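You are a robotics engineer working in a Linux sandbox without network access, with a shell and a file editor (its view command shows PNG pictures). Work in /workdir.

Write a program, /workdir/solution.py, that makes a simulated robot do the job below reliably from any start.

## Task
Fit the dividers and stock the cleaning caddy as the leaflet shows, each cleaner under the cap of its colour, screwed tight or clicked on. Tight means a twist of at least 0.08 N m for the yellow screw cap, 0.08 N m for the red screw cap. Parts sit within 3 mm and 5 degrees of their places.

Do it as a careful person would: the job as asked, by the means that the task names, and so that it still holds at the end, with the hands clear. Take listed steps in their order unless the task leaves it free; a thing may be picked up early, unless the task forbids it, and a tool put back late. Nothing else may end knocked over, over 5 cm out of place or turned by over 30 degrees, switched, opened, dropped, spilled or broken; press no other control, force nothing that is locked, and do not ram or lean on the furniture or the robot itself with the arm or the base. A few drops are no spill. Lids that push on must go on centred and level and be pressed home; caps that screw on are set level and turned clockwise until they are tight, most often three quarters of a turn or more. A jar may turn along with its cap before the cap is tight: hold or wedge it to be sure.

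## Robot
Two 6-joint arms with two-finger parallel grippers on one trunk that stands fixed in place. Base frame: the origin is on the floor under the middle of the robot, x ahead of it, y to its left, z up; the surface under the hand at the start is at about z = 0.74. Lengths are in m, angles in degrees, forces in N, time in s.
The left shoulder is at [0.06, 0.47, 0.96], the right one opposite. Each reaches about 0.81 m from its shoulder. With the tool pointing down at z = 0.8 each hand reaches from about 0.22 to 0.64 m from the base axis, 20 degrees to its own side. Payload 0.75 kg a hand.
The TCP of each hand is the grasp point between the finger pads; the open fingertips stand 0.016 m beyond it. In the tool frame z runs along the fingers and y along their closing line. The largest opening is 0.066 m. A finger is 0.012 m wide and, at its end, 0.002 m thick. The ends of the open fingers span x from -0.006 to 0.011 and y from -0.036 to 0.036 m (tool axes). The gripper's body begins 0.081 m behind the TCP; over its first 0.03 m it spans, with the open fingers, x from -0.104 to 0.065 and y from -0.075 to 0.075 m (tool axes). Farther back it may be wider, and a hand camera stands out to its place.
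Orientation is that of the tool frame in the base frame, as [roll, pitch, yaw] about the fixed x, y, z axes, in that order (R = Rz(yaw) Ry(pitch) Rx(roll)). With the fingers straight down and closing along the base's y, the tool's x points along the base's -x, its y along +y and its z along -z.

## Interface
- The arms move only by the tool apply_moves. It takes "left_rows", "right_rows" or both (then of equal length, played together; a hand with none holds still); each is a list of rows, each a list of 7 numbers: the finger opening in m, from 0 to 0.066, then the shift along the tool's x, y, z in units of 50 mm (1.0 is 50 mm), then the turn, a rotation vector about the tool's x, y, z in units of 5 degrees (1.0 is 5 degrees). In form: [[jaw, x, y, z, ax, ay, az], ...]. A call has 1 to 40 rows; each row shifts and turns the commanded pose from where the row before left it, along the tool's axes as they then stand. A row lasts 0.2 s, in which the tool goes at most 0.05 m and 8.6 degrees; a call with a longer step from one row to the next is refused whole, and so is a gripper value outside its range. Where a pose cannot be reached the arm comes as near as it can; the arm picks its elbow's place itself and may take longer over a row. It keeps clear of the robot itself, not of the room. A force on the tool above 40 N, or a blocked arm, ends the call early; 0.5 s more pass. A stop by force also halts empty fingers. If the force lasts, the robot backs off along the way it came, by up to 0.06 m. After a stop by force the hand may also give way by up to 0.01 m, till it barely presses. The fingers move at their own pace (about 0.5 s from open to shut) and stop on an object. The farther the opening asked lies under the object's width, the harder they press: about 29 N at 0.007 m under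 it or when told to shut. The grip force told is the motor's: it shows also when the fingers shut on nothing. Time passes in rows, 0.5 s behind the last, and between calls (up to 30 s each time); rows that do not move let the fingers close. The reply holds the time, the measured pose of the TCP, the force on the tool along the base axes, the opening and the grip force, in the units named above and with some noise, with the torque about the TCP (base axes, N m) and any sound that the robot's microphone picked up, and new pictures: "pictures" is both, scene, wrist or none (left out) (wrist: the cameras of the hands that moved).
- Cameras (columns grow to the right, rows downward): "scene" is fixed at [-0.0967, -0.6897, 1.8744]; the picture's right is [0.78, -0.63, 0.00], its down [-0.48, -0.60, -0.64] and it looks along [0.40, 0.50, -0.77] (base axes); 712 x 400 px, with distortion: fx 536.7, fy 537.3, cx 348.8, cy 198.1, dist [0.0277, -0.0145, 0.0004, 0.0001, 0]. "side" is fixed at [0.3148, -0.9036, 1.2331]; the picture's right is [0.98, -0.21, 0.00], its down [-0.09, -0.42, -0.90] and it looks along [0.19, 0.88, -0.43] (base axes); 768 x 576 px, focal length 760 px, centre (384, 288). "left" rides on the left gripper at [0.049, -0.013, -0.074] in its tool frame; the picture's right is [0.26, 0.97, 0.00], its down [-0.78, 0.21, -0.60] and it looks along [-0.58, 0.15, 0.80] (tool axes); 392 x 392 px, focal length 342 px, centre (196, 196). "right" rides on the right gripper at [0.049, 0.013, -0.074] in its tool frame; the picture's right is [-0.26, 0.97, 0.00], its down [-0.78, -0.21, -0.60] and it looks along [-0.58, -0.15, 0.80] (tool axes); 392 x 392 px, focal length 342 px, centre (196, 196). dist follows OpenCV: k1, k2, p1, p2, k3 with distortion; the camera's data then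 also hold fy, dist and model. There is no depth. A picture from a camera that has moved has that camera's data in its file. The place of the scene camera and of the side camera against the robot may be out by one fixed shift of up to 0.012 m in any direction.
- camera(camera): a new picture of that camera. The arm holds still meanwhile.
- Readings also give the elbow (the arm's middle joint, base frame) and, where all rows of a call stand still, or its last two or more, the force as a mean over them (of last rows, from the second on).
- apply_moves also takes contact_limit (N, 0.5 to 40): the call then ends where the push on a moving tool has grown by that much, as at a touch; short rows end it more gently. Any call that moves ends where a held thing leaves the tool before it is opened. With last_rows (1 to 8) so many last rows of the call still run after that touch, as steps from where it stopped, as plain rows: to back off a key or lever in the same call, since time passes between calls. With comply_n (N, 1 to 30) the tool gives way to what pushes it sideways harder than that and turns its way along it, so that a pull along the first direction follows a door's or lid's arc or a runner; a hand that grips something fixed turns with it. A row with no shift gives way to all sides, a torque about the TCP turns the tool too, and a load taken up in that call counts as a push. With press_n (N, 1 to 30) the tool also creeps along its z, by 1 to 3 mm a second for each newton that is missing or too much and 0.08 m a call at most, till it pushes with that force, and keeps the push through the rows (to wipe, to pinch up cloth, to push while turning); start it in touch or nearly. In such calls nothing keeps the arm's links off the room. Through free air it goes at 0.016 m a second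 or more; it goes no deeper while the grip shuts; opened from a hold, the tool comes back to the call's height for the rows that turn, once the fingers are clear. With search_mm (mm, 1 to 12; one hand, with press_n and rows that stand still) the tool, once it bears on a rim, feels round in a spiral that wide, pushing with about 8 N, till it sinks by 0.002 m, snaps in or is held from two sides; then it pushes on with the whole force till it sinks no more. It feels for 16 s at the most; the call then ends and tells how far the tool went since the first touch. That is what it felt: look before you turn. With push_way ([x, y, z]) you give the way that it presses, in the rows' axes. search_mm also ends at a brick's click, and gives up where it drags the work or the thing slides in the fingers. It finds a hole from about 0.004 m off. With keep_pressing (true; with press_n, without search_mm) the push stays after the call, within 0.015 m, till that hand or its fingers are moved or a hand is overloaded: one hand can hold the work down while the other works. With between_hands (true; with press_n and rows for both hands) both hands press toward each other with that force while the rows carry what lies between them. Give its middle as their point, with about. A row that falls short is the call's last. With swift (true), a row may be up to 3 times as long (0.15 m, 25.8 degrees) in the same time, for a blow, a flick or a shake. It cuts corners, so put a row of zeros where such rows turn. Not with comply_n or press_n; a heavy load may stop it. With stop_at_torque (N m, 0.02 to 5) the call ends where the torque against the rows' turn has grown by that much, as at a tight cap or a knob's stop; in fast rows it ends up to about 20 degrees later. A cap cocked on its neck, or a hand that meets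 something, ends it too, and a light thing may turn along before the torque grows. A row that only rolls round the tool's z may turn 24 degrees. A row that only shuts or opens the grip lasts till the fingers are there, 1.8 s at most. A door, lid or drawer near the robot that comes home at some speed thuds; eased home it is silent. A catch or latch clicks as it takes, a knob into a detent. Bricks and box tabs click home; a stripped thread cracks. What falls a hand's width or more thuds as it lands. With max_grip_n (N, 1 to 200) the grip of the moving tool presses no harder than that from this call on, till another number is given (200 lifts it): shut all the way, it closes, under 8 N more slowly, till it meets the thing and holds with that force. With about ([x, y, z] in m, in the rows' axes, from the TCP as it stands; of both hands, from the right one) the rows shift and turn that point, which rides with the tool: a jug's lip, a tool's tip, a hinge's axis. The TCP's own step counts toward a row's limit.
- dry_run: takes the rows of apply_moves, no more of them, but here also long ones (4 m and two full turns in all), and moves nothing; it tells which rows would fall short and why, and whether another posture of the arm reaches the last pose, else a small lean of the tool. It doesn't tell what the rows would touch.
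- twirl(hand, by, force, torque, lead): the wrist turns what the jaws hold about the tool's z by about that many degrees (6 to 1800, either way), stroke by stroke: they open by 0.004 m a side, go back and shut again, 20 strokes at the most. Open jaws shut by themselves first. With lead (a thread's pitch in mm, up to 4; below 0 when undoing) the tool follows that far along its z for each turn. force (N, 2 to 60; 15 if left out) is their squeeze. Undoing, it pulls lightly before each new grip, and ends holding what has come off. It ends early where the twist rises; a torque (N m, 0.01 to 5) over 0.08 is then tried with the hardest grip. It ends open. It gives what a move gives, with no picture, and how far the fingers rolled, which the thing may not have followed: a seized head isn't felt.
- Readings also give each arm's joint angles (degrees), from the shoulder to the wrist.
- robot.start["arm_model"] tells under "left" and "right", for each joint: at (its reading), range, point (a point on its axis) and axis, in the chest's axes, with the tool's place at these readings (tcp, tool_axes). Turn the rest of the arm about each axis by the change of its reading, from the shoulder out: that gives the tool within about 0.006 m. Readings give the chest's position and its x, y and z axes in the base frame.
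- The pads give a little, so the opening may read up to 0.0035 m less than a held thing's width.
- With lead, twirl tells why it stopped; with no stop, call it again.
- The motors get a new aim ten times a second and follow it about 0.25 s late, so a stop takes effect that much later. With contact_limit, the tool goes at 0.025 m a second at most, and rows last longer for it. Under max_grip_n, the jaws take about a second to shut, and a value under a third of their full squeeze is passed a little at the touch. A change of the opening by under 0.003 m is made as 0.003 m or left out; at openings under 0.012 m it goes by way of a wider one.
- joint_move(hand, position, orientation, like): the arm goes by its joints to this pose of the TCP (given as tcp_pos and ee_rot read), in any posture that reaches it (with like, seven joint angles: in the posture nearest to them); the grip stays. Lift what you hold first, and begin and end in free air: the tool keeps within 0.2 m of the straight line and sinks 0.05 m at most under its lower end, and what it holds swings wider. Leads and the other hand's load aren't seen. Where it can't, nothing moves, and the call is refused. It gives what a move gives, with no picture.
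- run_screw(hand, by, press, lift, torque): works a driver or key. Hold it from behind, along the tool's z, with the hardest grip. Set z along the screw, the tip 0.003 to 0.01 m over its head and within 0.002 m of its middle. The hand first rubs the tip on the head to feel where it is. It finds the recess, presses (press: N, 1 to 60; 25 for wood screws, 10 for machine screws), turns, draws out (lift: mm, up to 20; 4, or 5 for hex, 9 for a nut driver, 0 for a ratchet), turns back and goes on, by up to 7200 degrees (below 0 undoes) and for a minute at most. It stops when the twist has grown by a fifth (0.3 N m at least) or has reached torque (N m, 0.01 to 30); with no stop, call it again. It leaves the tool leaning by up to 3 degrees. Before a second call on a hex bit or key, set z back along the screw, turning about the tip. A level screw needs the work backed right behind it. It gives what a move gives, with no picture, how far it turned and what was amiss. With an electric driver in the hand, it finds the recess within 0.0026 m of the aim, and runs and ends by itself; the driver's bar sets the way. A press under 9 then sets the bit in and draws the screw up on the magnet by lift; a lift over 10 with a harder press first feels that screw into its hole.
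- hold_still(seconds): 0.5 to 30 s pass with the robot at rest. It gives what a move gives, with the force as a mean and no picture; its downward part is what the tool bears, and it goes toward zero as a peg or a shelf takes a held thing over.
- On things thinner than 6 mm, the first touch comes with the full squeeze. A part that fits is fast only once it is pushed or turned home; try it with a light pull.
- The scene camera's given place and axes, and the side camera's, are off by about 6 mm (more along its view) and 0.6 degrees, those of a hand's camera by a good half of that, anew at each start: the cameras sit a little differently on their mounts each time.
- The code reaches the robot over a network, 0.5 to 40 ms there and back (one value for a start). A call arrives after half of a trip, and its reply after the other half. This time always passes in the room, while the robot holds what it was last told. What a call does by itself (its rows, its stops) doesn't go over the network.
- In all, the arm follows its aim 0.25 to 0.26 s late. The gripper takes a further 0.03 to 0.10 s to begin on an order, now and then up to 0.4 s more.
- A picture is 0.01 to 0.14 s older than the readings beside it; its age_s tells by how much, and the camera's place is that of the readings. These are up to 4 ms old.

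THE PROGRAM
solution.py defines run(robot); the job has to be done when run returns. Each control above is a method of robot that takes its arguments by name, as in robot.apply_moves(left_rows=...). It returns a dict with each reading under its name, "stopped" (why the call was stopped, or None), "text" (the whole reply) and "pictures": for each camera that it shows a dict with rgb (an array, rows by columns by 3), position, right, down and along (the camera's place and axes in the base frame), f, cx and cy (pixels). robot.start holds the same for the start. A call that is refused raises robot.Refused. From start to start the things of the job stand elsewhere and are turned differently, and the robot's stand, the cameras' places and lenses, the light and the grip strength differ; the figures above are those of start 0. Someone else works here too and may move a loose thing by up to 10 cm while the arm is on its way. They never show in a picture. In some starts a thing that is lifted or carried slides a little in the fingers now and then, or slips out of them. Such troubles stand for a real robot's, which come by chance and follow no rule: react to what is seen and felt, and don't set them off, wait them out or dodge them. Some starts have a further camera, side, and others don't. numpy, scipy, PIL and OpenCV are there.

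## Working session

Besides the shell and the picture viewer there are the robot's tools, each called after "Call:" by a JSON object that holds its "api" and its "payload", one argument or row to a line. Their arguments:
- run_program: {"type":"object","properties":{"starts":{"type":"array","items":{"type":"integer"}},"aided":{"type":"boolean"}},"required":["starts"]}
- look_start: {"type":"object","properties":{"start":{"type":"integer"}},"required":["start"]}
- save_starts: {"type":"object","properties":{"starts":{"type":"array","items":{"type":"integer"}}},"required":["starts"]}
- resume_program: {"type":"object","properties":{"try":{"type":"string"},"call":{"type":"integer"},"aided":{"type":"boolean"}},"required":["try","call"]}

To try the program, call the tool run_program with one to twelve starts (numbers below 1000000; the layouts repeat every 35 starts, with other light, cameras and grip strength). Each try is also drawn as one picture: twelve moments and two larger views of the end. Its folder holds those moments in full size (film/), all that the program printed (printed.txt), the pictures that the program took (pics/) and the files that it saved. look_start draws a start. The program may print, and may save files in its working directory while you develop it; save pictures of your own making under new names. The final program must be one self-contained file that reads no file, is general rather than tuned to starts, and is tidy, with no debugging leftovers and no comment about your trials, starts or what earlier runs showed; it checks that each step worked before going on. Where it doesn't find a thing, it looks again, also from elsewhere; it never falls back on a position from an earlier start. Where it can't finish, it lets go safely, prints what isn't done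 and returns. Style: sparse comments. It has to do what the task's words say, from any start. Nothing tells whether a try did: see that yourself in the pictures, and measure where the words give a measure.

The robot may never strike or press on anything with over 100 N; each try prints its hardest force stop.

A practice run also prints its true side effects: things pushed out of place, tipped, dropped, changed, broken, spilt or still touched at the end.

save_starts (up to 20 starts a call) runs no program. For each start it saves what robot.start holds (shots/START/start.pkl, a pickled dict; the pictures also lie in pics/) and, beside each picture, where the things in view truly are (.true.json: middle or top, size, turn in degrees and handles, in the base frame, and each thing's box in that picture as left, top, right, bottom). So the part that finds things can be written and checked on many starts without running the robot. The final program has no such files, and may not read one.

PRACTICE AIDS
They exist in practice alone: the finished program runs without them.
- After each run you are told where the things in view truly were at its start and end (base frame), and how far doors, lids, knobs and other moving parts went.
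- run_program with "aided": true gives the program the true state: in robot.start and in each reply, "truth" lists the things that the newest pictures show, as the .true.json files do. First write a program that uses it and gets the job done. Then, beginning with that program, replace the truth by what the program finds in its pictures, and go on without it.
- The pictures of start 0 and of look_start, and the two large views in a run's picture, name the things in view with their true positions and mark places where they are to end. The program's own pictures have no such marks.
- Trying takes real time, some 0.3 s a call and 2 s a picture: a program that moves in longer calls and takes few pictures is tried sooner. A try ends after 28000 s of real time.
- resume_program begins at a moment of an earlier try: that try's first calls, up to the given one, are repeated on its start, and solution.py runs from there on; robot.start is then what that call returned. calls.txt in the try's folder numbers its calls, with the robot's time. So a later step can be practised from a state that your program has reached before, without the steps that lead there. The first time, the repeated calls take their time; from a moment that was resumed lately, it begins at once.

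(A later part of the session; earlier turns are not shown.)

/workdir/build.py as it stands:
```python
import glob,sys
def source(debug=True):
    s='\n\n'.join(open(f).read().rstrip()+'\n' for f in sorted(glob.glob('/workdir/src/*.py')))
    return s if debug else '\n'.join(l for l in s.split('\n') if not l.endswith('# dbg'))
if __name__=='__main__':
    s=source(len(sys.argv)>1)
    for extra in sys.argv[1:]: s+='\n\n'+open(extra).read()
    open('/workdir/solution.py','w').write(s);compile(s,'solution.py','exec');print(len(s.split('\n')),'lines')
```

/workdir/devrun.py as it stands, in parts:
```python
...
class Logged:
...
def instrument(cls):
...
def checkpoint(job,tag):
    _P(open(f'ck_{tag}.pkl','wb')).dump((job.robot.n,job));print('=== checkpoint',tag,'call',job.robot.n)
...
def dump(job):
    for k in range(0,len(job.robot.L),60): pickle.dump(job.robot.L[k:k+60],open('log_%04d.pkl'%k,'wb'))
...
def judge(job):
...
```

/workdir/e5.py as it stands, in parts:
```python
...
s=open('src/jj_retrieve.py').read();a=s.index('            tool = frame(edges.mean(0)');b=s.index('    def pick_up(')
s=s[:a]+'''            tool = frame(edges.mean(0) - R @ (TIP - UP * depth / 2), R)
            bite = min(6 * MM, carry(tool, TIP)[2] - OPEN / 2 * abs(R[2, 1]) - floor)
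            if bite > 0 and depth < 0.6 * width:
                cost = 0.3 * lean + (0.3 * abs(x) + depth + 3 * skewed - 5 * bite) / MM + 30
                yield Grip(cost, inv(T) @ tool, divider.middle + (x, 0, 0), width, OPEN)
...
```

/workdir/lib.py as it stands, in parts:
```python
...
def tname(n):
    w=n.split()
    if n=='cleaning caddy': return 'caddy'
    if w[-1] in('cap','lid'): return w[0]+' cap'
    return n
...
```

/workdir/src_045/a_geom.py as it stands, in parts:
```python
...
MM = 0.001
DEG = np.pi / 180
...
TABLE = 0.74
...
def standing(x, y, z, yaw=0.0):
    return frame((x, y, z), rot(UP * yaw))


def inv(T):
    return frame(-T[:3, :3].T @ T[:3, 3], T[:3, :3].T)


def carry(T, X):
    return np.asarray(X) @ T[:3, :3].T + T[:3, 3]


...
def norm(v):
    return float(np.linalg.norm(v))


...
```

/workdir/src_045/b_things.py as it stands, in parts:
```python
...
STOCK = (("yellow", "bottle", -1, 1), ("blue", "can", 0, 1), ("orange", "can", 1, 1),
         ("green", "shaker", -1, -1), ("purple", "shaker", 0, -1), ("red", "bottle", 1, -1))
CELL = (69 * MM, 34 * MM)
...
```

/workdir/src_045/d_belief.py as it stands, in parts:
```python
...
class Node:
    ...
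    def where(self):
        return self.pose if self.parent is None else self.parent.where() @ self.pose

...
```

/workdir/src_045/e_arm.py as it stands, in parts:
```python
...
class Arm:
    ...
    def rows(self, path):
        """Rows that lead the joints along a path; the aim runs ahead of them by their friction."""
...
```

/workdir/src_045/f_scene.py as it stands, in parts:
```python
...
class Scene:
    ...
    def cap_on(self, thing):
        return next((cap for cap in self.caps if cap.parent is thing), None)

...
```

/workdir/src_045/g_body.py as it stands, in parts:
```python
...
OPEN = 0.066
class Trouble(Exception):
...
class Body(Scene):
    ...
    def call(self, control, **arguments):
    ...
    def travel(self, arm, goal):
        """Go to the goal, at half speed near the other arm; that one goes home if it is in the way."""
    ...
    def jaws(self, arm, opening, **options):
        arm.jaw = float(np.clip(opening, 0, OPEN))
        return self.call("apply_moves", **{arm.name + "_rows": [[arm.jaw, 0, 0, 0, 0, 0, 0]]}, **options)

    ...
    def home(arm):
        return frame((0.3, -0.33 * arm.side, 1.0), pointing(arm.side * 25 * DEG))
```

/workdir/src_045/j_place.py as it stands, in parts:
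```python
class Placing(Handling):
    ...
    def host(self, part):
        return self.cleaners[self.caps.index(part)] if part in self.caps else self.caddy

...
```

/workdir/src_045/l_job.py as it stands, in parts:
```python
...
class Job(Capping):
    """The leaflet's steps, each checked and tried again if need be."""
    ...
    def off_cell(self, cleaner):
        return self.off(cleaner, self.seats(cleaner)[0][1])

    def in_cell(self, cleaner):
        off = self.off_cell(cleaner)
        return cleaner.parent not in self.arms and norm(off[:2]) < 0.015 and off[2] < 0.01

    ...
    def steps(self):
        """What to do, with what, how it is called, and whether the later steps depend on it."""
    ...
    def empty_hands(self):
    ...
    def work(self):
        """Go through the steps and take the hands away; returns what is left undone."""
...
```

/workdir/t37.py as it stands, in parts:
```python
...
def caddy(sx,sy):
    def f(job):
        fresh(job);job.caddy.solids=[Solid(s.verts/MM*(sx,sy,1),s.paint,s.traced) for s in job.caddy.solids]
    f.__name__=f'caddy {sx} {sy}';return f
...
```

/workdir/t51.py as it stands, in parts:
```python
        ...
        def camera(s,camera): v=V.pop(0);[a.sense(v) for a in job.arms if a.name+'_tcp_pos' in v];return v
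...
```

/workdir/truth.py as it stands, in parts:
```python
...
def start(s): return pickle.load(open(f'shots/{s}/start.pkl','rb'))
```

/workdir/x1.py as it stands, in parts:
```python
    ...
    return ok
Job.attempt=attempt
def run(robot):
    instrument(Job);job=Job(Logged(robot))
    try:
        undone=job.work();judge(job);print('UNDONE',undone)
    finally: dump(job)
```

```bash
cd /workdir && cat > x8.py <<'E'
# natural-like drops of cleaners and caps: the dev program opens the fingers early in the carry
_out=sys.stdout
def say(*a): print(*a);print(*a,file=_out)
_follow,_attempt,_centred=Job.follow,Job.attempt,Job.centred
PLAN={};DROPS=2
def truth(s):
    T={}
    for c in('scene','left','right'):
        r=s.robot.robot.camera(camera=c);s.robot.n+=1;s.robot.L.append(('camera',{},{}))
        for t in r.get('truth',()): T[(t['name'],tuple(t['centre']))]=t
    return list(T.values())
def follow(s,paths,free=True):
    for arm in paths:
        d=arm.held
        if d and PLAN.get(d) and len(paths[arm])>6 and norm((d.where()-d.origin)[:3,3])<0.06 and not s.cap_on(d):
            PLAN[d]-=1;n=s.rng.integers(1,min(8,len(paths[arm])-1));rows=np.array(arm.rows(paths[arm][:n+2]));rows[-2:,0]=min(OPEN,arm.width+0.008)
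            s.call('apply_moves',**{arm.name+'_rows':rows.tolist()});s.call('hold_still',seconds=1.5);s.jaws(arm,0);arm.aim=arm.read
            t=[t for t in truth(s) if d.name.startswith(tname(t['name']))]
            say('DROP',d.name,n,*[(t['centre'],t['tilt']) for t in t],'call',s.robot.n)
            raise Trouble('TEST drop')
    _follow(s,paths,free)
def attempt(s,step,thing):
    ok=_attempt(s,step,thing)
    (print if ok else say)('===',step.__name__,thing.name,ok,'call',s.robot.n)
    return ok
def compare(s):
    T=truth(s);c=[t for t in T if 'caddy' in t['name'] or 'divider' in t['name']];F=standing(*np.mean([t['centre'] for t in c],0)[:2],TABLE,[t for t in c if 'caddy' in t['name']][0]['yaw']*DEG)
    for cl,(_,_,col,row) in zip(s.cleaners,STOCK):
        for t in T:
            if t['name']==cl.name and len(c)==4: print('CMP',cl.name,*(s.caddy.where()[:3,:3].T@s.off_cell(cl)[:3]/MM)[:2].round(2),*((carry(inv(F),t['centre'])[:2]-(col*CELL[0],row*CELL[1]))/MM).round(2))
Job.follow,Job.attempt=follow,attempt
def run(robot):
    sys.stdout=open('full.txt','w');instrument(Job);job=Job(Logged(robot));job.rng=rng=np.random.default_rng(int(abs(robot.start['left_tcp_pos'][0])*1e4))
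    for d in job.cleaners+job.caps: PLAN[d]=DROPS
    try:
        for step,thing,_,_ in job.steps():
            if thing in job.caps and not job.in_cell(job.host(thing)): continue
            if not job.attempt(step,thing): checkpoint(job,'%03d'%job.robot.n);job.empty_hands()
        for arm in job.arms: job.travel(arm,job.home(arm))
        judge(job);compare(job)
    finally:
        dump(job);sys.stdout.close();sys.stdout=_out
        import collections
        print(dict(collections.Counter(l.strip()[9:70] for l in open('full.txt') if l.startswith('trouble'))))
ATTEMPTS=6
E
python3 build.py devrun.py x8.py
```

```text
2589 lines
```

Call:
{"api": "run_program", "payload": {
  "starts": [4013,4014,4015,4016],
  "aided": true
}}

```text
start 4013: the program ran to its end; ended at 1721 s after 1376 calls; force stops 0; side effects: cleaner yellow was dropped, not set down; cleaner purple was dropped, not set down; cleaner red was dropped, not set down; picture: runs/046_start4013/film.png
truly, at the start (base frame, m): cleaning caddy middle [0.54, -0.116, 0.771], turned -169.0 degrees; long divider middle [0.668, 0.17, 0.772], turned -90.0 degrees; short divider middle [0.628, 0.17, 0.772], turned -90.0 degrees; short divider middle [0.588, 0.17, 0.772], turned -90.0 degrees; yellow bottle middle [0.478, -0.448, 0.8], turned -88.0 degrees; blue can middle [0.474, -0.288, 0.807], turned -88.0 degrees; orange can middle [0.572, -0.365, 0.807], turned -88.0 degrees; green shaker middle [0.574, -0.445, 0.792], turned -88.0 degrees; purple shaker middle [0.57, -0.285, 0.792], turned -88.0 degrees; red bottle middle [0.476, -0.368, 0.8], turned -88.0 degrees; yellow screw cap middle [0.452, 0.187, 0.753], turned -23.0 degrees; blue spray cap middle [0.526, 0.092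, 0.76], turned -90.0 degrees; orange spray cap middle [0.448, 0.248, 0.76], turned -90.0 degrees; green shaker lid middle [0.526, 0.17, 0.751], turned -90.0 degrees; purple shaker lid middle [0.448, 0.092, 0.751], turned -90.0 degrees; red screw cap middle [0.526, 0.248, 0.753], turned -90.0 degrees
truly, at the end (base frame, m): cleaning caddy middle [0.298, 0.044, 0.771], turned -90.0 degrees; long divider middle [0.299, 0.044, 0.772], turned -90.0 degrees; short divider middle [0.298, 0.01, 0.772], turned 180.0 degrees; short divider middle [0.299, 0.079, 0.772], turned 180.0 degrees; yellow bottle middle [0.376, -0.446, 0.773], turned -87.0 degrees; blue can middle [0.331, 0.042, 0.807], turned -87.0 degrees; orange can middle [0.333, -0.025, 0.807], turned -91.0 degrees; green shaker middle [0.265, 0.112, 0.792], turned -84.0 degrees; purple shaker middle [0.263, 0.044, 0.792], turned -86.0 degrees; red bottle middle [0.264, -0.025, 0.8], turned -90.0 degrees; yellow screw cap middle [0.441, 0.19, 0.753], turned -22.0 degrees; blue spray cap middle [0.331, 0.042, 0.86], turned -98.0 degrees; orange spray cap middle [0.333, -0.025, 0.86], turned -136.0 degrees; green shaker lid middle [0.265, 0.112, 0.838], turned -88.0 degrees; purple shaker lid middle [0.263, 0.044, 0.838], turned -91.0 degrees; red screw cap middle [0.264, -0.025, 0.852], turned 10.0 degrees
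DROP yellow bottle 4 ([0.479, -0.45, 0.8], 0) call 159
DROP yellow bottle 6 ([0.376, -0.446, 0.773], 102) call 185
=== stock yellow bottle False call 328
DROP blue can 2 ([0.474, -0.286, 0.807], 0) call 349
DROP blue can 6 ([0.446, -0.217, 0.803], 0) call 375
DROP orange can 1 ([0.572, -0.366, 0.807], 0) call 437
DROP orange can 2 ([0.57, -0.366, 0.807], 0) call 463
DROP green shaker 6 ([0.575, -0.448, 0.792], 0) call 513
DROP green shaker 4 ([0.574, -0.449, 0.792], 0) call 540
DROP purple shaker 3 ([0.562, -0.289, 0.792], 0) call 609
DROP purple shaker 7 ([0.552, -0.291, 0.792], 0) call 637
DROP red bottle 4 ([0.476, -0.372, 0.8], 0) call 693
DROP red bottle 3 ([0.477, -0.371, 0.8], 0) call 719
DROP blue cap 1 ([0.517, 0.092, 0.76], 0) call 776
DROP blue cap 2 ([0.513, 0.093, 0.76], 0) call 805
DROP orange cap 1 ([0.483, 0.221, 0.76], 0) call 905
DROP orange cap 1 ([0.483, 0.221, 0.76], 0) call 933
DROP green cap 1 ([0.511, 0.176, 0.751], 0) call 1017
DROP green cap 5 ([0.483, 0.17, 0.751], 0) call 1045
DROP purple cap 4 ([0.447, 0.087, 0.751], 0) call 1135
DROP purple cap 1 ([0.448, 0.084, 0.751], 0) call 1163
DROP red cap 6 ([0.528, 0.238, 0.753], 0) call 1244
DROP red cap 1 ([0.528, 0.237, 0.753], 0) call 1272
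{'the long divider does not go down': 1, 'TEST drop': 22, 'the yellow bottle cannot be found': 1, 'the yellow bottle is not where it was': 3, 'the fingers missed the blue cap': 1}

start 4014: the program ran to its end; ended at 2235 s after 1805 calls; force stops 0; side effects: cleaner red was dropped, not set down; cleaner yellow was dropped, not set down; cleaner purple was dropped, not set down; cleaner green was dropped, not set down; picture: runs/046_start4014/film.png
truly, at the start (base frame, m): cleaning caddy middle [0.509, -0.106, 0.771], turned -95.0 degrees; long divider middle [0.668, 0.17, 0.772], turned -90.0 degrees; short divider middle [0.628, 0.17, 0.772], turned -90.0 degrees; short divider middle [0.588, 0.17, 0.772], turned -90.0 degrees; yellow bottle middle [0.492, -0.455, 0.8], turned -90.0 degrees; blue can middle [0.492, -0.295, 0.807], turned -90.0 degrees; orange can middle [0.588, -0.375, 0.807], turned -90.0 degrees; green shaker middle [0.588, -0.455, 0.792], turned -90.0 degrees; purple shaker middle [0.588, -0.295, 0.792], turned -90.0 degrees; red bottle middle [0.492, -0.375, 0.8], turned -90.0 degrees; yellow screw cap middle [0.438, 0.24, 0.753], turned 38.0 degrees; blue spray cap middle [0.526, 0.092, 0.76], turned -90.0 degrees; orange spray cap middle [0.44, 0.33, 0.756], turned -147.0 degrees; green shaker lid middle [0.526, 0.17, 0.751], turned -90.0 degrees; purple shaker lid middle [0.448, 0.092, 0.751], turned -90.0 degrees; red screw cap middle [0.526, 0.248, 0.753], turned -90.0 degrees
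truly, at the end (base frame, m): cleaning caddy middle [0.3, 0.03, 0.771], turned -91.0 degrees; long divider middle [0.299, 0.03, 0.772], turned -91.0 degrees; short divider middle [0.299, -0.004, 0.772], turned -1.0 degrees; short divider middle [0.3, 0.064, 0.772], turned -1.0 degrees; yellow bottle middle [0.334, 0.099, 0.8], turned -92.0 degrees; blue can middle [0.334, 0.031, 0.807], turned -90.0 degrees; orange can middle [0.332, -0.039, 0.807], turned -86.0 degrees; green shaker middle [0.269, 0.1, 0.792], turned -88.0 degrees; purple shaker middle [0.61, -0.339, 0.771], turned -169.0 degrees; red bottle middle [0.386, -0.267, 0.773], turned 175.0 degrees; yellow screw cap middle [0.334, 0.099, 0.852], turned 41.0 degrees; blue spray cap middle [0.505, 0.015, 0.765], turned 127.0 degrees; orange spray cap middle [0.332, -0.039, 0.86], turned -130.0 degrees; green shaker lid middle [0.269, 0.1, 0.838], turned -78.0 degrees; purple shaker lid middle [0.433, 0.09, 0.751], turned -89.0 degrees; red screw cap middle [0.508, 0.248, 0.753], turned -88.0 degrees
DROP yellow bottle 6 ([0.492, -0.456, 0.8], 0) call 218
DROP yellow bottle 5 ([0.493, -0.458, 0.8], 0) call 244
DROP blue can 2 ([0.496, -0.294, 0.807], 0) call 294
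DROP blue can 1 ([0.498, -0.294, 0.807], 0) call 320
DROP orange can 1 ([0.588, -0.375, 0.807], 0) call 371
DROP orange can 2 ([0.59, -0.375, 0.807], 0) call 399
DROP green shaker 2 ([0.59, -0.456, 0.792], 0) call 471
DROP green shaker 5 ([0.589, -0.457, 0.792], 0) call 497
DROP purple shaker 4 ([0.583, -0.298, 0.792], 0) call 569
DROP purple shaker 7 ([0.559, -0.349, 0.771], 90) call 596
=== stock purple shaker False call 889
DROP red bottle 5 ([0.5, -0.374, 0.8], 0) call 911
DROP red bottle 4 ([0.386, -0.267, 0.773], 102) call 956
=== stock red bottle False call 1177
DROP yellow cap 6 ([0.415, 0.223, 0.753], 0) call 1198
DROP yellow cap 4 ([0.42, 0.224, 0.753], 0) call 1226
DROP blue cap 7 ([0.518, -0.006, 0.765], 90) call 1333
=== click_on blue cap False call 1498
DROP orange cap 7 ([0.449, 0.327, 0.756], 0) call 1519
DROP orange cap 6 ([0.482, 0.32, 0.756], 0) call 1547
DROP green cap 5 ([0.505, 0.172, 0.751], 0) call 1630
DROP green cap 3 ([0.505, 0.172, 0.751], 0) call 1658
{'the long divider does not go down': 1, 'the short divider 1 does not go down': 1, 'the short divider 1 is not seen where it should be': 1, 'TEST drop': 19, 'stopped on the way: stopped in row 3 (right hand): the held t': 2, 'the purple shaker cannot be found': 4, 'the red bottle cannot be found': 3, 'the blue cap is not where it was': 4, 'the fingers missed the blue cap': 1}

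start 4015: the program ran to its end; ended at 2190 s after 1727 calls; force stops 0; side effects: cleaner blue was dropped, not set down; cleaner orange was dropped, not set down; cleaner yellow was dropped, not set down; cleaner red was dropped, not set down; picture: runs/046_start4015/film.png
truly, at the start (base frame, m): cleaning caddy middle [0.515, -0.082, 0.771], turned -162.0 degrees; long divider middle [0.718, 0.17, 0.772], turned -90.0 degrees; short divider middle [0.678, 0.17, 0.772], turned -90.0 degrees; short divider middle [0.638, 0.17, 0.772], turned -90.0 degrees; yellow bottle middle [0.542, -0.455, 0.8], turned -90.0 degrees; blue can middle [0.542, -0.295, 0.807], turned -90.0 degrees; orange can middle [0.638, -0.375, 0.807], turned -90.0 degrees; green shaker middle [0.638, -0.455, 0.792], turned -90.0 degrees; purple shaker middle [0.638, -0.295, 0.792], turned -90.0 degrees; red bottle middle [0.542, -0.375, 0.8], turned -90.0 degrees; yellow screw cap middle [0.498, 0.17, 0.753], turned -90.0 degrees; blue spray cap middle [0.576, 0.092, 0.76], turned -90.0 degrees; orange spray cap middle [0.498, 0.248, 0.76], turned -90.0 degrees; green shaker lid middle [0.576, 0.17, 0.751], turned -90.0 degrees; purple shaker lid middle [0.498, 0.092, 0.751], turned -90.0 degrees; red screw cap middle [0.576, 0.248, 0.753], turned -90.0 degrees
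truly, at the end (base frame, m): cleaning caddy middle [0.311, 0.021, 0.771], turned -100.0 degrees; long divider middle [0.311, 0.021, 0.772], turned -100.0 degrees; short divider middle [0.305, -0.013, 0.772], turned 170.0 degrees; short divider middle [0.317, 0.055, 0.772], turned 170.0 degrees; yellow bottle middle [0.359, 0.079, 0.8], turned -99.0 degrees; blue can middle [0.505, -0.137, 0.765], turned -2.0 degrees; orange can middle [0.576, -0.268, 0.777], turned -149.0 degrees; green shaker middle [0.29, 0.094, 0.792], turned -104.0 degrees; purple shaker middle [0.666, -0.402, 0.771], turned 178.0 degrees; red bottle middle [0.265, -0.042, 0.8], turned -100.0 degrees; yellow screw cap middle [0.495, 0.155, 0.753], turned -65.0 degrees; blue spray cap middle [0.556, 0.09, 0.76], turned -90.0 degrees; orange spray cap middle [0.488, 0.246, 0.76], turned -90.0 degrees; green shaker lid middle [0.29, 0.095, 0.838], turned -96.0 degrees; purple shaker lid middle [0.487, 0.09, 0.751], turned -90.0 degrees; red screw cap middle [0.265, -0.042, 0.852], turned -74.0 degrees
DROP yellow bottle 3 ([0.534, -0.451, 0.8], 0) call 242
DROP yellow bottle 6 ([0.519, -0.452, 0.8], 0) call 268
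DROP blue can 6 ([0.505, -0.137, 0.765], 90) call 321
=== stock blue can False call 447
DROP orange can 3 ([0.619, -0.379, 0.807], 0) call 468
DROP orange can 6 ([0.606, -0.278, 0.776], 83) call 496
=== stock orange can False call 690
DROP green shaker 1 ([0.63, -0.455, 0.792], 0) call 713
DROP green shaker 1 ([0.63, -0.455, 0.792], 0) call 739
DROP purple shaker 3 ([0.666, -0.402, 0.771], 90) call 802
=== stock purple shaker False call 1134
DROP red bottle 7 ([0.538, -0.375, 0.8], 0) call 1157
DROP red bottle 5 ([0.536, -0.375, 0.8], 0) call 1183
DROP yellow cap 6 ([0.485, 0.168, 0.753], 0) call 1233
DROP yellow cap 7 ([0.509, 0.15, 0.753], 180) call 1262
=== screw_on yellow cap False call 1450
DROP green cap 2 ([0.559, 0.163, 0.751], 0) call 1477
DROP green cap 7 ([0.491, 0.157, 0.758], 0) call 1505
DROP red cap 5 ([0.554, 0.237, 0.753], 0) call 1584
DROP red cap 6 ([0.554, 0.237, 0.753], 0) call 1612
{'the long divider does not go down': 2, 'the short divider 2 does not go down': 1, 'TEST drop': 16, 'the blue can is not where it was': 5, 'the orange can is not where it was': 2, 'the orange can cannot be found': 2, 'the purple shaker is not where it was': 1, 'the purple shaker cannot be found': 4, 'the yellow cap does not sit level on the yellow bottle': 3, 'the yellow cap does not come over its place': 1}

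start 4016: the program ran to its end; ended at 2149 s after 1735 calls; force stops 0; side effects: cleaner orange was dropped, not set down; cleaner green was dropped, not set down; cleaner purple was dropped, not set down; picture: runs/046_start4016/film.png
truly, at the start (base frame, m): cleaning caddy middle [0.553, -0.112, 0.771], turned -14.0 degrees; long divider middle [0.668, 0.17, 0.772], turned -90.0 degrees; short divider middle [0.628, 0.17, 0.772], turned -90.0 degrees; short divider middle [0.588, 0.17, 0.772], turned -90.0 degrees; yellow bottle middle [0.492, -0.455, 0.8], turned -90.0 degrees; blue can middle [0.492, -0.295, 0.807], turned -90.0 degrees; orange can middle [0.588, -0.375, 0.807], turned -90.0 degrees; green shaker middle [0.588, -0.455, 0.792], turned -90.0 degrees; purple shaker middle [0.588, -0.295, 0.792], turned -90.0 degrees; red bottle middle [0.492, -0.375, 0.8], turned -90.0 degrees; yellow screw cap middle [0.451, 0.337, 0.749], turned 144.0 degrees; blue spray cap middle [0.526, 0.092, 0.76], turned -90.0 degrees; orange spray cap middle [0.448, 0.23, 0.76], turned -94.0 degrees; green shaker lid middle [0.526, 0.17, 0.751], turned -90.0 degrees; purple shaker lid middle [0.448, 0.092, 0.751], turned -90.0 degrees; red screw cap middle [0.526, 0.248, 0.753], turned -90.0 degrees
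truly, at the end (base frame, m): cleaning caddy middle [0.294, 0.028, 0.771], turned -90.0 degrees; long divider middle [0.294, 0.028, 0.772], turned 90.0 degrees; short divider middle [0.294, -0.007, 0.772], turned 180.0 degrees; short divider middle [0.294, 0.062, 0.772], turned -180.0 degrees; yellow bottle middle [0.329, 0.096, 0.8], turned -90.0 degrees; blue can middle [0.328, 0.027, 0.807], turned -90.0 degrees; orange can middle [0.329, -0.041, 0.807], turned -94.0 degrees; green shaker middle [0.26, 0.097, 0.792], turned -92.0 degrees; purple shaker middle [0.548, -0.339, 0.771], turned 0.0 degrees; red bottle middle [0.389, -0.389, 0.773], turned -83.0 degrees; yellow screw cap middle [0.329, 0.096, 0.852], turned -131.0 degrees; blue spray cap middle [0.328, 0.027, 0.86], turned -87.0 degrees; orange spray cap middle [0.329, -0.041, 0.86], turned -109.0 degrees; green shaker lid middle [0.26, 0.097, 0.838], turned -87.0 degrees; purple shaker lid middle [0.441, 0.09, 0.751], turned -89.0 degrees; red screw cap middle [0.516, 0.246, 0.753], turned -90.0 degrees
DROP yellow bottle 3 ([0.493, -0.456, 0.8], 0) call 367
DROP yellow bottle 4 ([0.493, -0.458, 0.8], 0) call 393
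DROP blue can 4 ([0.487, -0.281, 0.807], 0) call 446
DROP blue can 1 ([0.487, -0.281, 0.807], 0) call 472
DROP orange can 2 ([0.586, -0.374, 0.807], 0) call 531
DROP orange can 4 ([0.587, -0.373, 0.807], 0) call 557
DROP green shaker 6 ([0.572, -0.452, 0.792], 0) call 607
DROP green shaker 1 ([0.573, -0.45, 0.792], 0) call 633
DROP purple shaker 7 ([0.548, -0.339, 0.771], 90) call 691
=== stock purple shaker False call 999
DROP red bottle 2 ([0.389, -0.389, 0.773], 101) call 1021
=== stock red bottle False call 1139
DROP yellow cap 1 ([0.461, 0.328, 0.749], 0) call 1160
DROP yellow cap 7 ([0.478, 0.312, 0.749], 0) call 1188
DROP blue cap 4 ([0.501, 0.1, 0.76], 0) call 1315
DROP blue cap 5 ([0.495, 0.104, 0.76], 0) call 1343
DROP orange cap 5 ([0.444, 0.223, 0.76], 0) call 1445
DROP orange cap 2 ([0.444, 0.221, 0.76], 0) call 1475
DROP green cap 4 ([0.524, 0.179, 0.751], 0) call 1554
DROP green cap 3 ([0.527, 0.181, 0.751], 0) call 1582
{'the long divider is not where it was': 1, 'the short divider 1 does not come over its place': 3, 'the short divider 2 does not go down': 3, 'TEST drop': 18, 'the purple shaker is not where it was': 1, 'the purple shaker cannot be found': 4, 'the fingers missed the red bottle': 5}
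```

```bash
cd /workdir; grep -h CMP runs/046*/full.txt; grep -nE "^trouble|   off|post|^grip" runs/046_start4016/full.txt | sed 's/  */ /g' | cut -c1-150 | sed -n 8,75p
```

```text
CMP yellow bottle 560.85 64.65 559.25 43.5
CMP blue can 1.03 -1.32 2.25 -1.5
CMP orange can -0.07 0.35 0.25 0.5
CMP green shaker 1.33 0.54 1.25 0.5
CMP purple shaker -0.4 -1.53 0.25 -1.5
CMP red bottle -0.46 0.28 0.25 -0.5
CMP yellow bottle -0.67 -1.16 -0.59 -0.71
CMP blue can -0.21 -1.21 -1.6 0.48
CMP orange can -0.82 -0.61 -0.58 -0.3
CMP green shaker -0.0 1.55 -0.46 2.28
CMP purple shaker 248.25 252.76 363.52 350.89
CMP red bottle 326.19 247.92 226.45 125.67
CMP yellow bottle 2.6 3.24 3.55 3.2
CMP blue can 164.62 153.66 121.91 184.49
CMP orange can 221.92 282.57 169.59 277.16
CMP green shaker -0.14 -0.05 0.76 0.64
CMP purple shaker 302.04 437.75 354.93 457.06
CMP red bottle 0.53 -0.26 1.03 -0.36
CMP yellow bottle 0.75 0.86 0.75 1.0
CMP blue can 0.28 -0.48 0.75 0.0
CMP orange can -0.36 0.42 -0.25 1.0
CMP green shaker -0.61 -0.13 -0.25 0.0
CMP purple shaker 333.44 289.0 366.75 288.0
CMP red bottle 349.45 141.73 347.75 129.0
149: off [ 5.65 -3.66 17.88 -2.79 -3.99 -0.35]
154: off [ -0.99 -0.90 1.91 -0.15 1.43 -0.38]
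159: off [ 0.31 0.83 40.01 0.13 1.02 -0.38]
164: off [ 0.25 0.04 20.87 -0.00 0.32 -0.41]
169: off [ -0.45 0.88 3.06 0.18 -0.27 -0.03]
178:grip short divider 1 [ 18.00 0.00 45.00] cost 11 [-179.66 30.12 90.26]
191: post az -113 dip 41 dist 0.33
196: off [ 12.37 1.45 -9.88 0.91 -20.70 -0.48]
203: off [ 0.68 1.17 1.34 -6.40 -3.02 -0.12]
210: off [ 0.20 -1.81 -1.06 -7.42 -3.32 -0.13]
215: off [ 0.95 0.52 1.83 -6.34 -3.19 -0.04]
220: off [ 0.87 -0.25 0.62 -6.33 -3.22 -0.05]
225:trouble: the short divider 1 does not come over its place
239: post az -113 dip 41 dist 0.25
243: off [ 2.40 -1.56 16.26 -7.08 -4.26 0.27]
248: off [ -0.91 -0.71 0.80 -6.76 -2.87 -0.38]
253: off [ 0.91 -0.15 0.02 -6.34 -3.35 -0.16]
258: off [ -1.57 -0.77 -1.75 -7.15 -3.28 0.14]
263: off [ -0.35 -0.17 1.46 -6.48 -3.05 0.15]
268:trouble: the short divider 1 does not come over its place
282: post az -114 dip 42 dist 0.25
286: off [ 3.62 -3.01 15.96 -7.75 -4.32 -0.27]
295: off [ -2.19 2.07 -6.50 -6.34 -2.88 0.32]
304: off [ -0.46 1.52 2.04 -6.88 -3.47 0.02]
309: off [ 0.82 0.47 2.40 -6.57 -3.38 0.10]
316: off [ -1.57 -0.46 -0.24 -6.72 -3.08 0.21]
319:trouble: the short divider 1 does not come over its place
343:grip short divider 1 [ 32.00 0.00 45.00] cost 10 [-178.43 24.58 96.95]
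360: post az -67 dip 31 dist 0.32
364: off [ -0.61 -0.55 21.63 0.67 3.26 0.06]
371: off [ 0.18 -0.96 0.79 -0.04 0.07 0.20]
376: off [ -1.32 -0.23 42.03 0.05 0.15 0.08]
381: off [ 0.04 -0.91 22.87 -0.00 -0.22 0.12]
386: off [ 0.71 -1.36 6.52 -0.20 0.36 0.31]
395:grip short divider 2 [ 18.00 0.00 45.00] cost 2 [-179.88 -0.64 91.55]
408: post az -94 dip 32 dist 0.29
412: off [ -2.04 -0.92 12.38 0.64 1.77 -0.58]
417: off [ -0.86 -0.27 2.08 -0.04 0.13 -0.08]
422: off [ -0.10 -0.17 42.39 -0.11 -0.32 -0.04]
427: off [ -1.34 -0.66 22.83 -0.19 -0.08 -0.17]
433: off [ -3.69 -9.37 4.33 -8.33 0.31 0.14]
434:trouble: the short divider 2 does not go down
449: post az -94 dip 31 dist 0.33
453: off [ 3.11 1.63 15.63 -0.04 -0.19 -0.04]
458: off [ -0.51 0.92 -2.36 0.20 0.26 0.03]
463: off [ -3.89 -6.63 57.25 -1.67 2.00 -0.06]
464:trouble: the short divider 2 does not go down
479: post az -94 dip 31 dist 0.32
483: off [ -0.29 0.97 12.68 -0.00 0.28 0.32]
488: off [ -0.61 0.67 -3.09 0.29 0.27 -0.20]
494: off [ -0.44 5.91 41.76 6.14 -0.19 -1.04]
495:trouble: the short divider 2 does not go down
519:grip short divider 2 [ 18.00 0.00 45.00] cost 2 [179.72 8.44 93.22]
534: post az -94 dip 31 dist 0.28
538: off [ 0.80 -1.18 11.56 0.99 -2.60 -0.35]
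543: off [ -0.47 0.40 -1.12 0.21 0.17 0.23]
548: off [ -1.16 -1.84 44.09 -0.21 -0.25 0.03]
553: off [ 0.08 -1.97 21.92 -0.01 -0.08 -0.39]
558: off [ -0.44 -2.66 5.11 0.03 0.11 -0.38]
567:grip yellow bottle [ 0.00 0.00 75.00] cost 33 [-179.72 15.19 -91.64]
578: post az 107 dip 32 dist 0.33
583:trouble: TEST drop
601:grip yellow bottle [ 0.00 0.00 75.00] cost 38 [179.94 20.02 -90.43]
612: post az 61 dip 21 dist 0.25
617:trouble: TEST drop
635:grip yellow bottle [ 0.00 0.00 75.00] cost 38 [179.93 20.01 -89.90]
646: post az 107 dip 32 dist 0.33
651: post az 107 dip 32 dist 0.32
```

```bash
cd /workdir && python3 - <<'E'
s=open('x8.py').read()
a=s.index('def follow(');b=s.index('def attempt(')
s=s[:a]+s[b:]
s=s.replace("Job.follow,Job.attempt=follow,attempt","Job.attempt=attempt")
a=s.index('    for d in job.cleaners+job.caps');b=s.index('        judge(job)')
s=s[:a]+"    try:\n        undone=job.work()\n        if undone: say('UNDONE',undone)\n"+s[b:]
s=s.replace('ATTEMPTS=6\n','').replace(s.split('\n')[0],'# the whole job, logged to full.txt')
s=s.replace("    ok=_attempt(s,step,thing)\n","    checkpoint(s,'%03d'%s.robot.n);ok=_attempt(s,step,thing)\n")
open('x9.py','w').write(s)
E
cat x9.py | tail -22; python3 build.py devrun.py x9.py; rm -rf runs/01[0-9]*/pics runs/02[0-9]*/pics
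```

```text
        for t in r.get('truth',()): T[(t['name'],tuple(t['centre']))]=t
    return list(T.values())
def attempt(s,step,thing):
    checkpoint(s,'%03d'%s.robot.n);ok=_attempt(s,step,thing)
    (print if ok else say)('===',step.__name__,thing.name,ok,'call',s.robot.n)
    return ok
def compare(s):
    T=truth(s);c=[t for t in T if 'caddy' in t['name'] or 'divider' in t['name']];F=standing(*np.mean([t['centre'] for t in c],0)[:2],TABLE,[t for t in c if 'caddy' in t['name']][0]['yaw']*DEG)
    for cl,(_,_,col,row) in zip(s.cleaners,STOCK):
        for t in T:
            if t['name']==cl.name and len(c)==4: print('CMP',cl.name,*(s.caddy.where()[:3,:3].T@s.off_cell(cl)[:3]/MM)[:2].round(2),*((carry(inv(F),t['centre'])[:2]-(col*CELL[0],row*CELL[1]))/MM).round(2))
Job.attempt=attempt
def run(robot):
    sys.stdout=open('full.txt','w');instrument(Job);job=Job(Logged(robot));job.rng=rng=np.random.default_rng(int(abs(robot.start['left_tcp_pos'][0])*1e4))
    try:
        undone=job.work()
        if undone: say('UNDONE',undone)
        judge(job);compare(job)
    finally:
        dump(job);sys.stdout.close();sys.stdout=_out
        import collections
        print(dict(collections.Counter(l.strip()[9:70] for l in open('full.txt') if l.startswith('trouble'))))
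2575 lines
```

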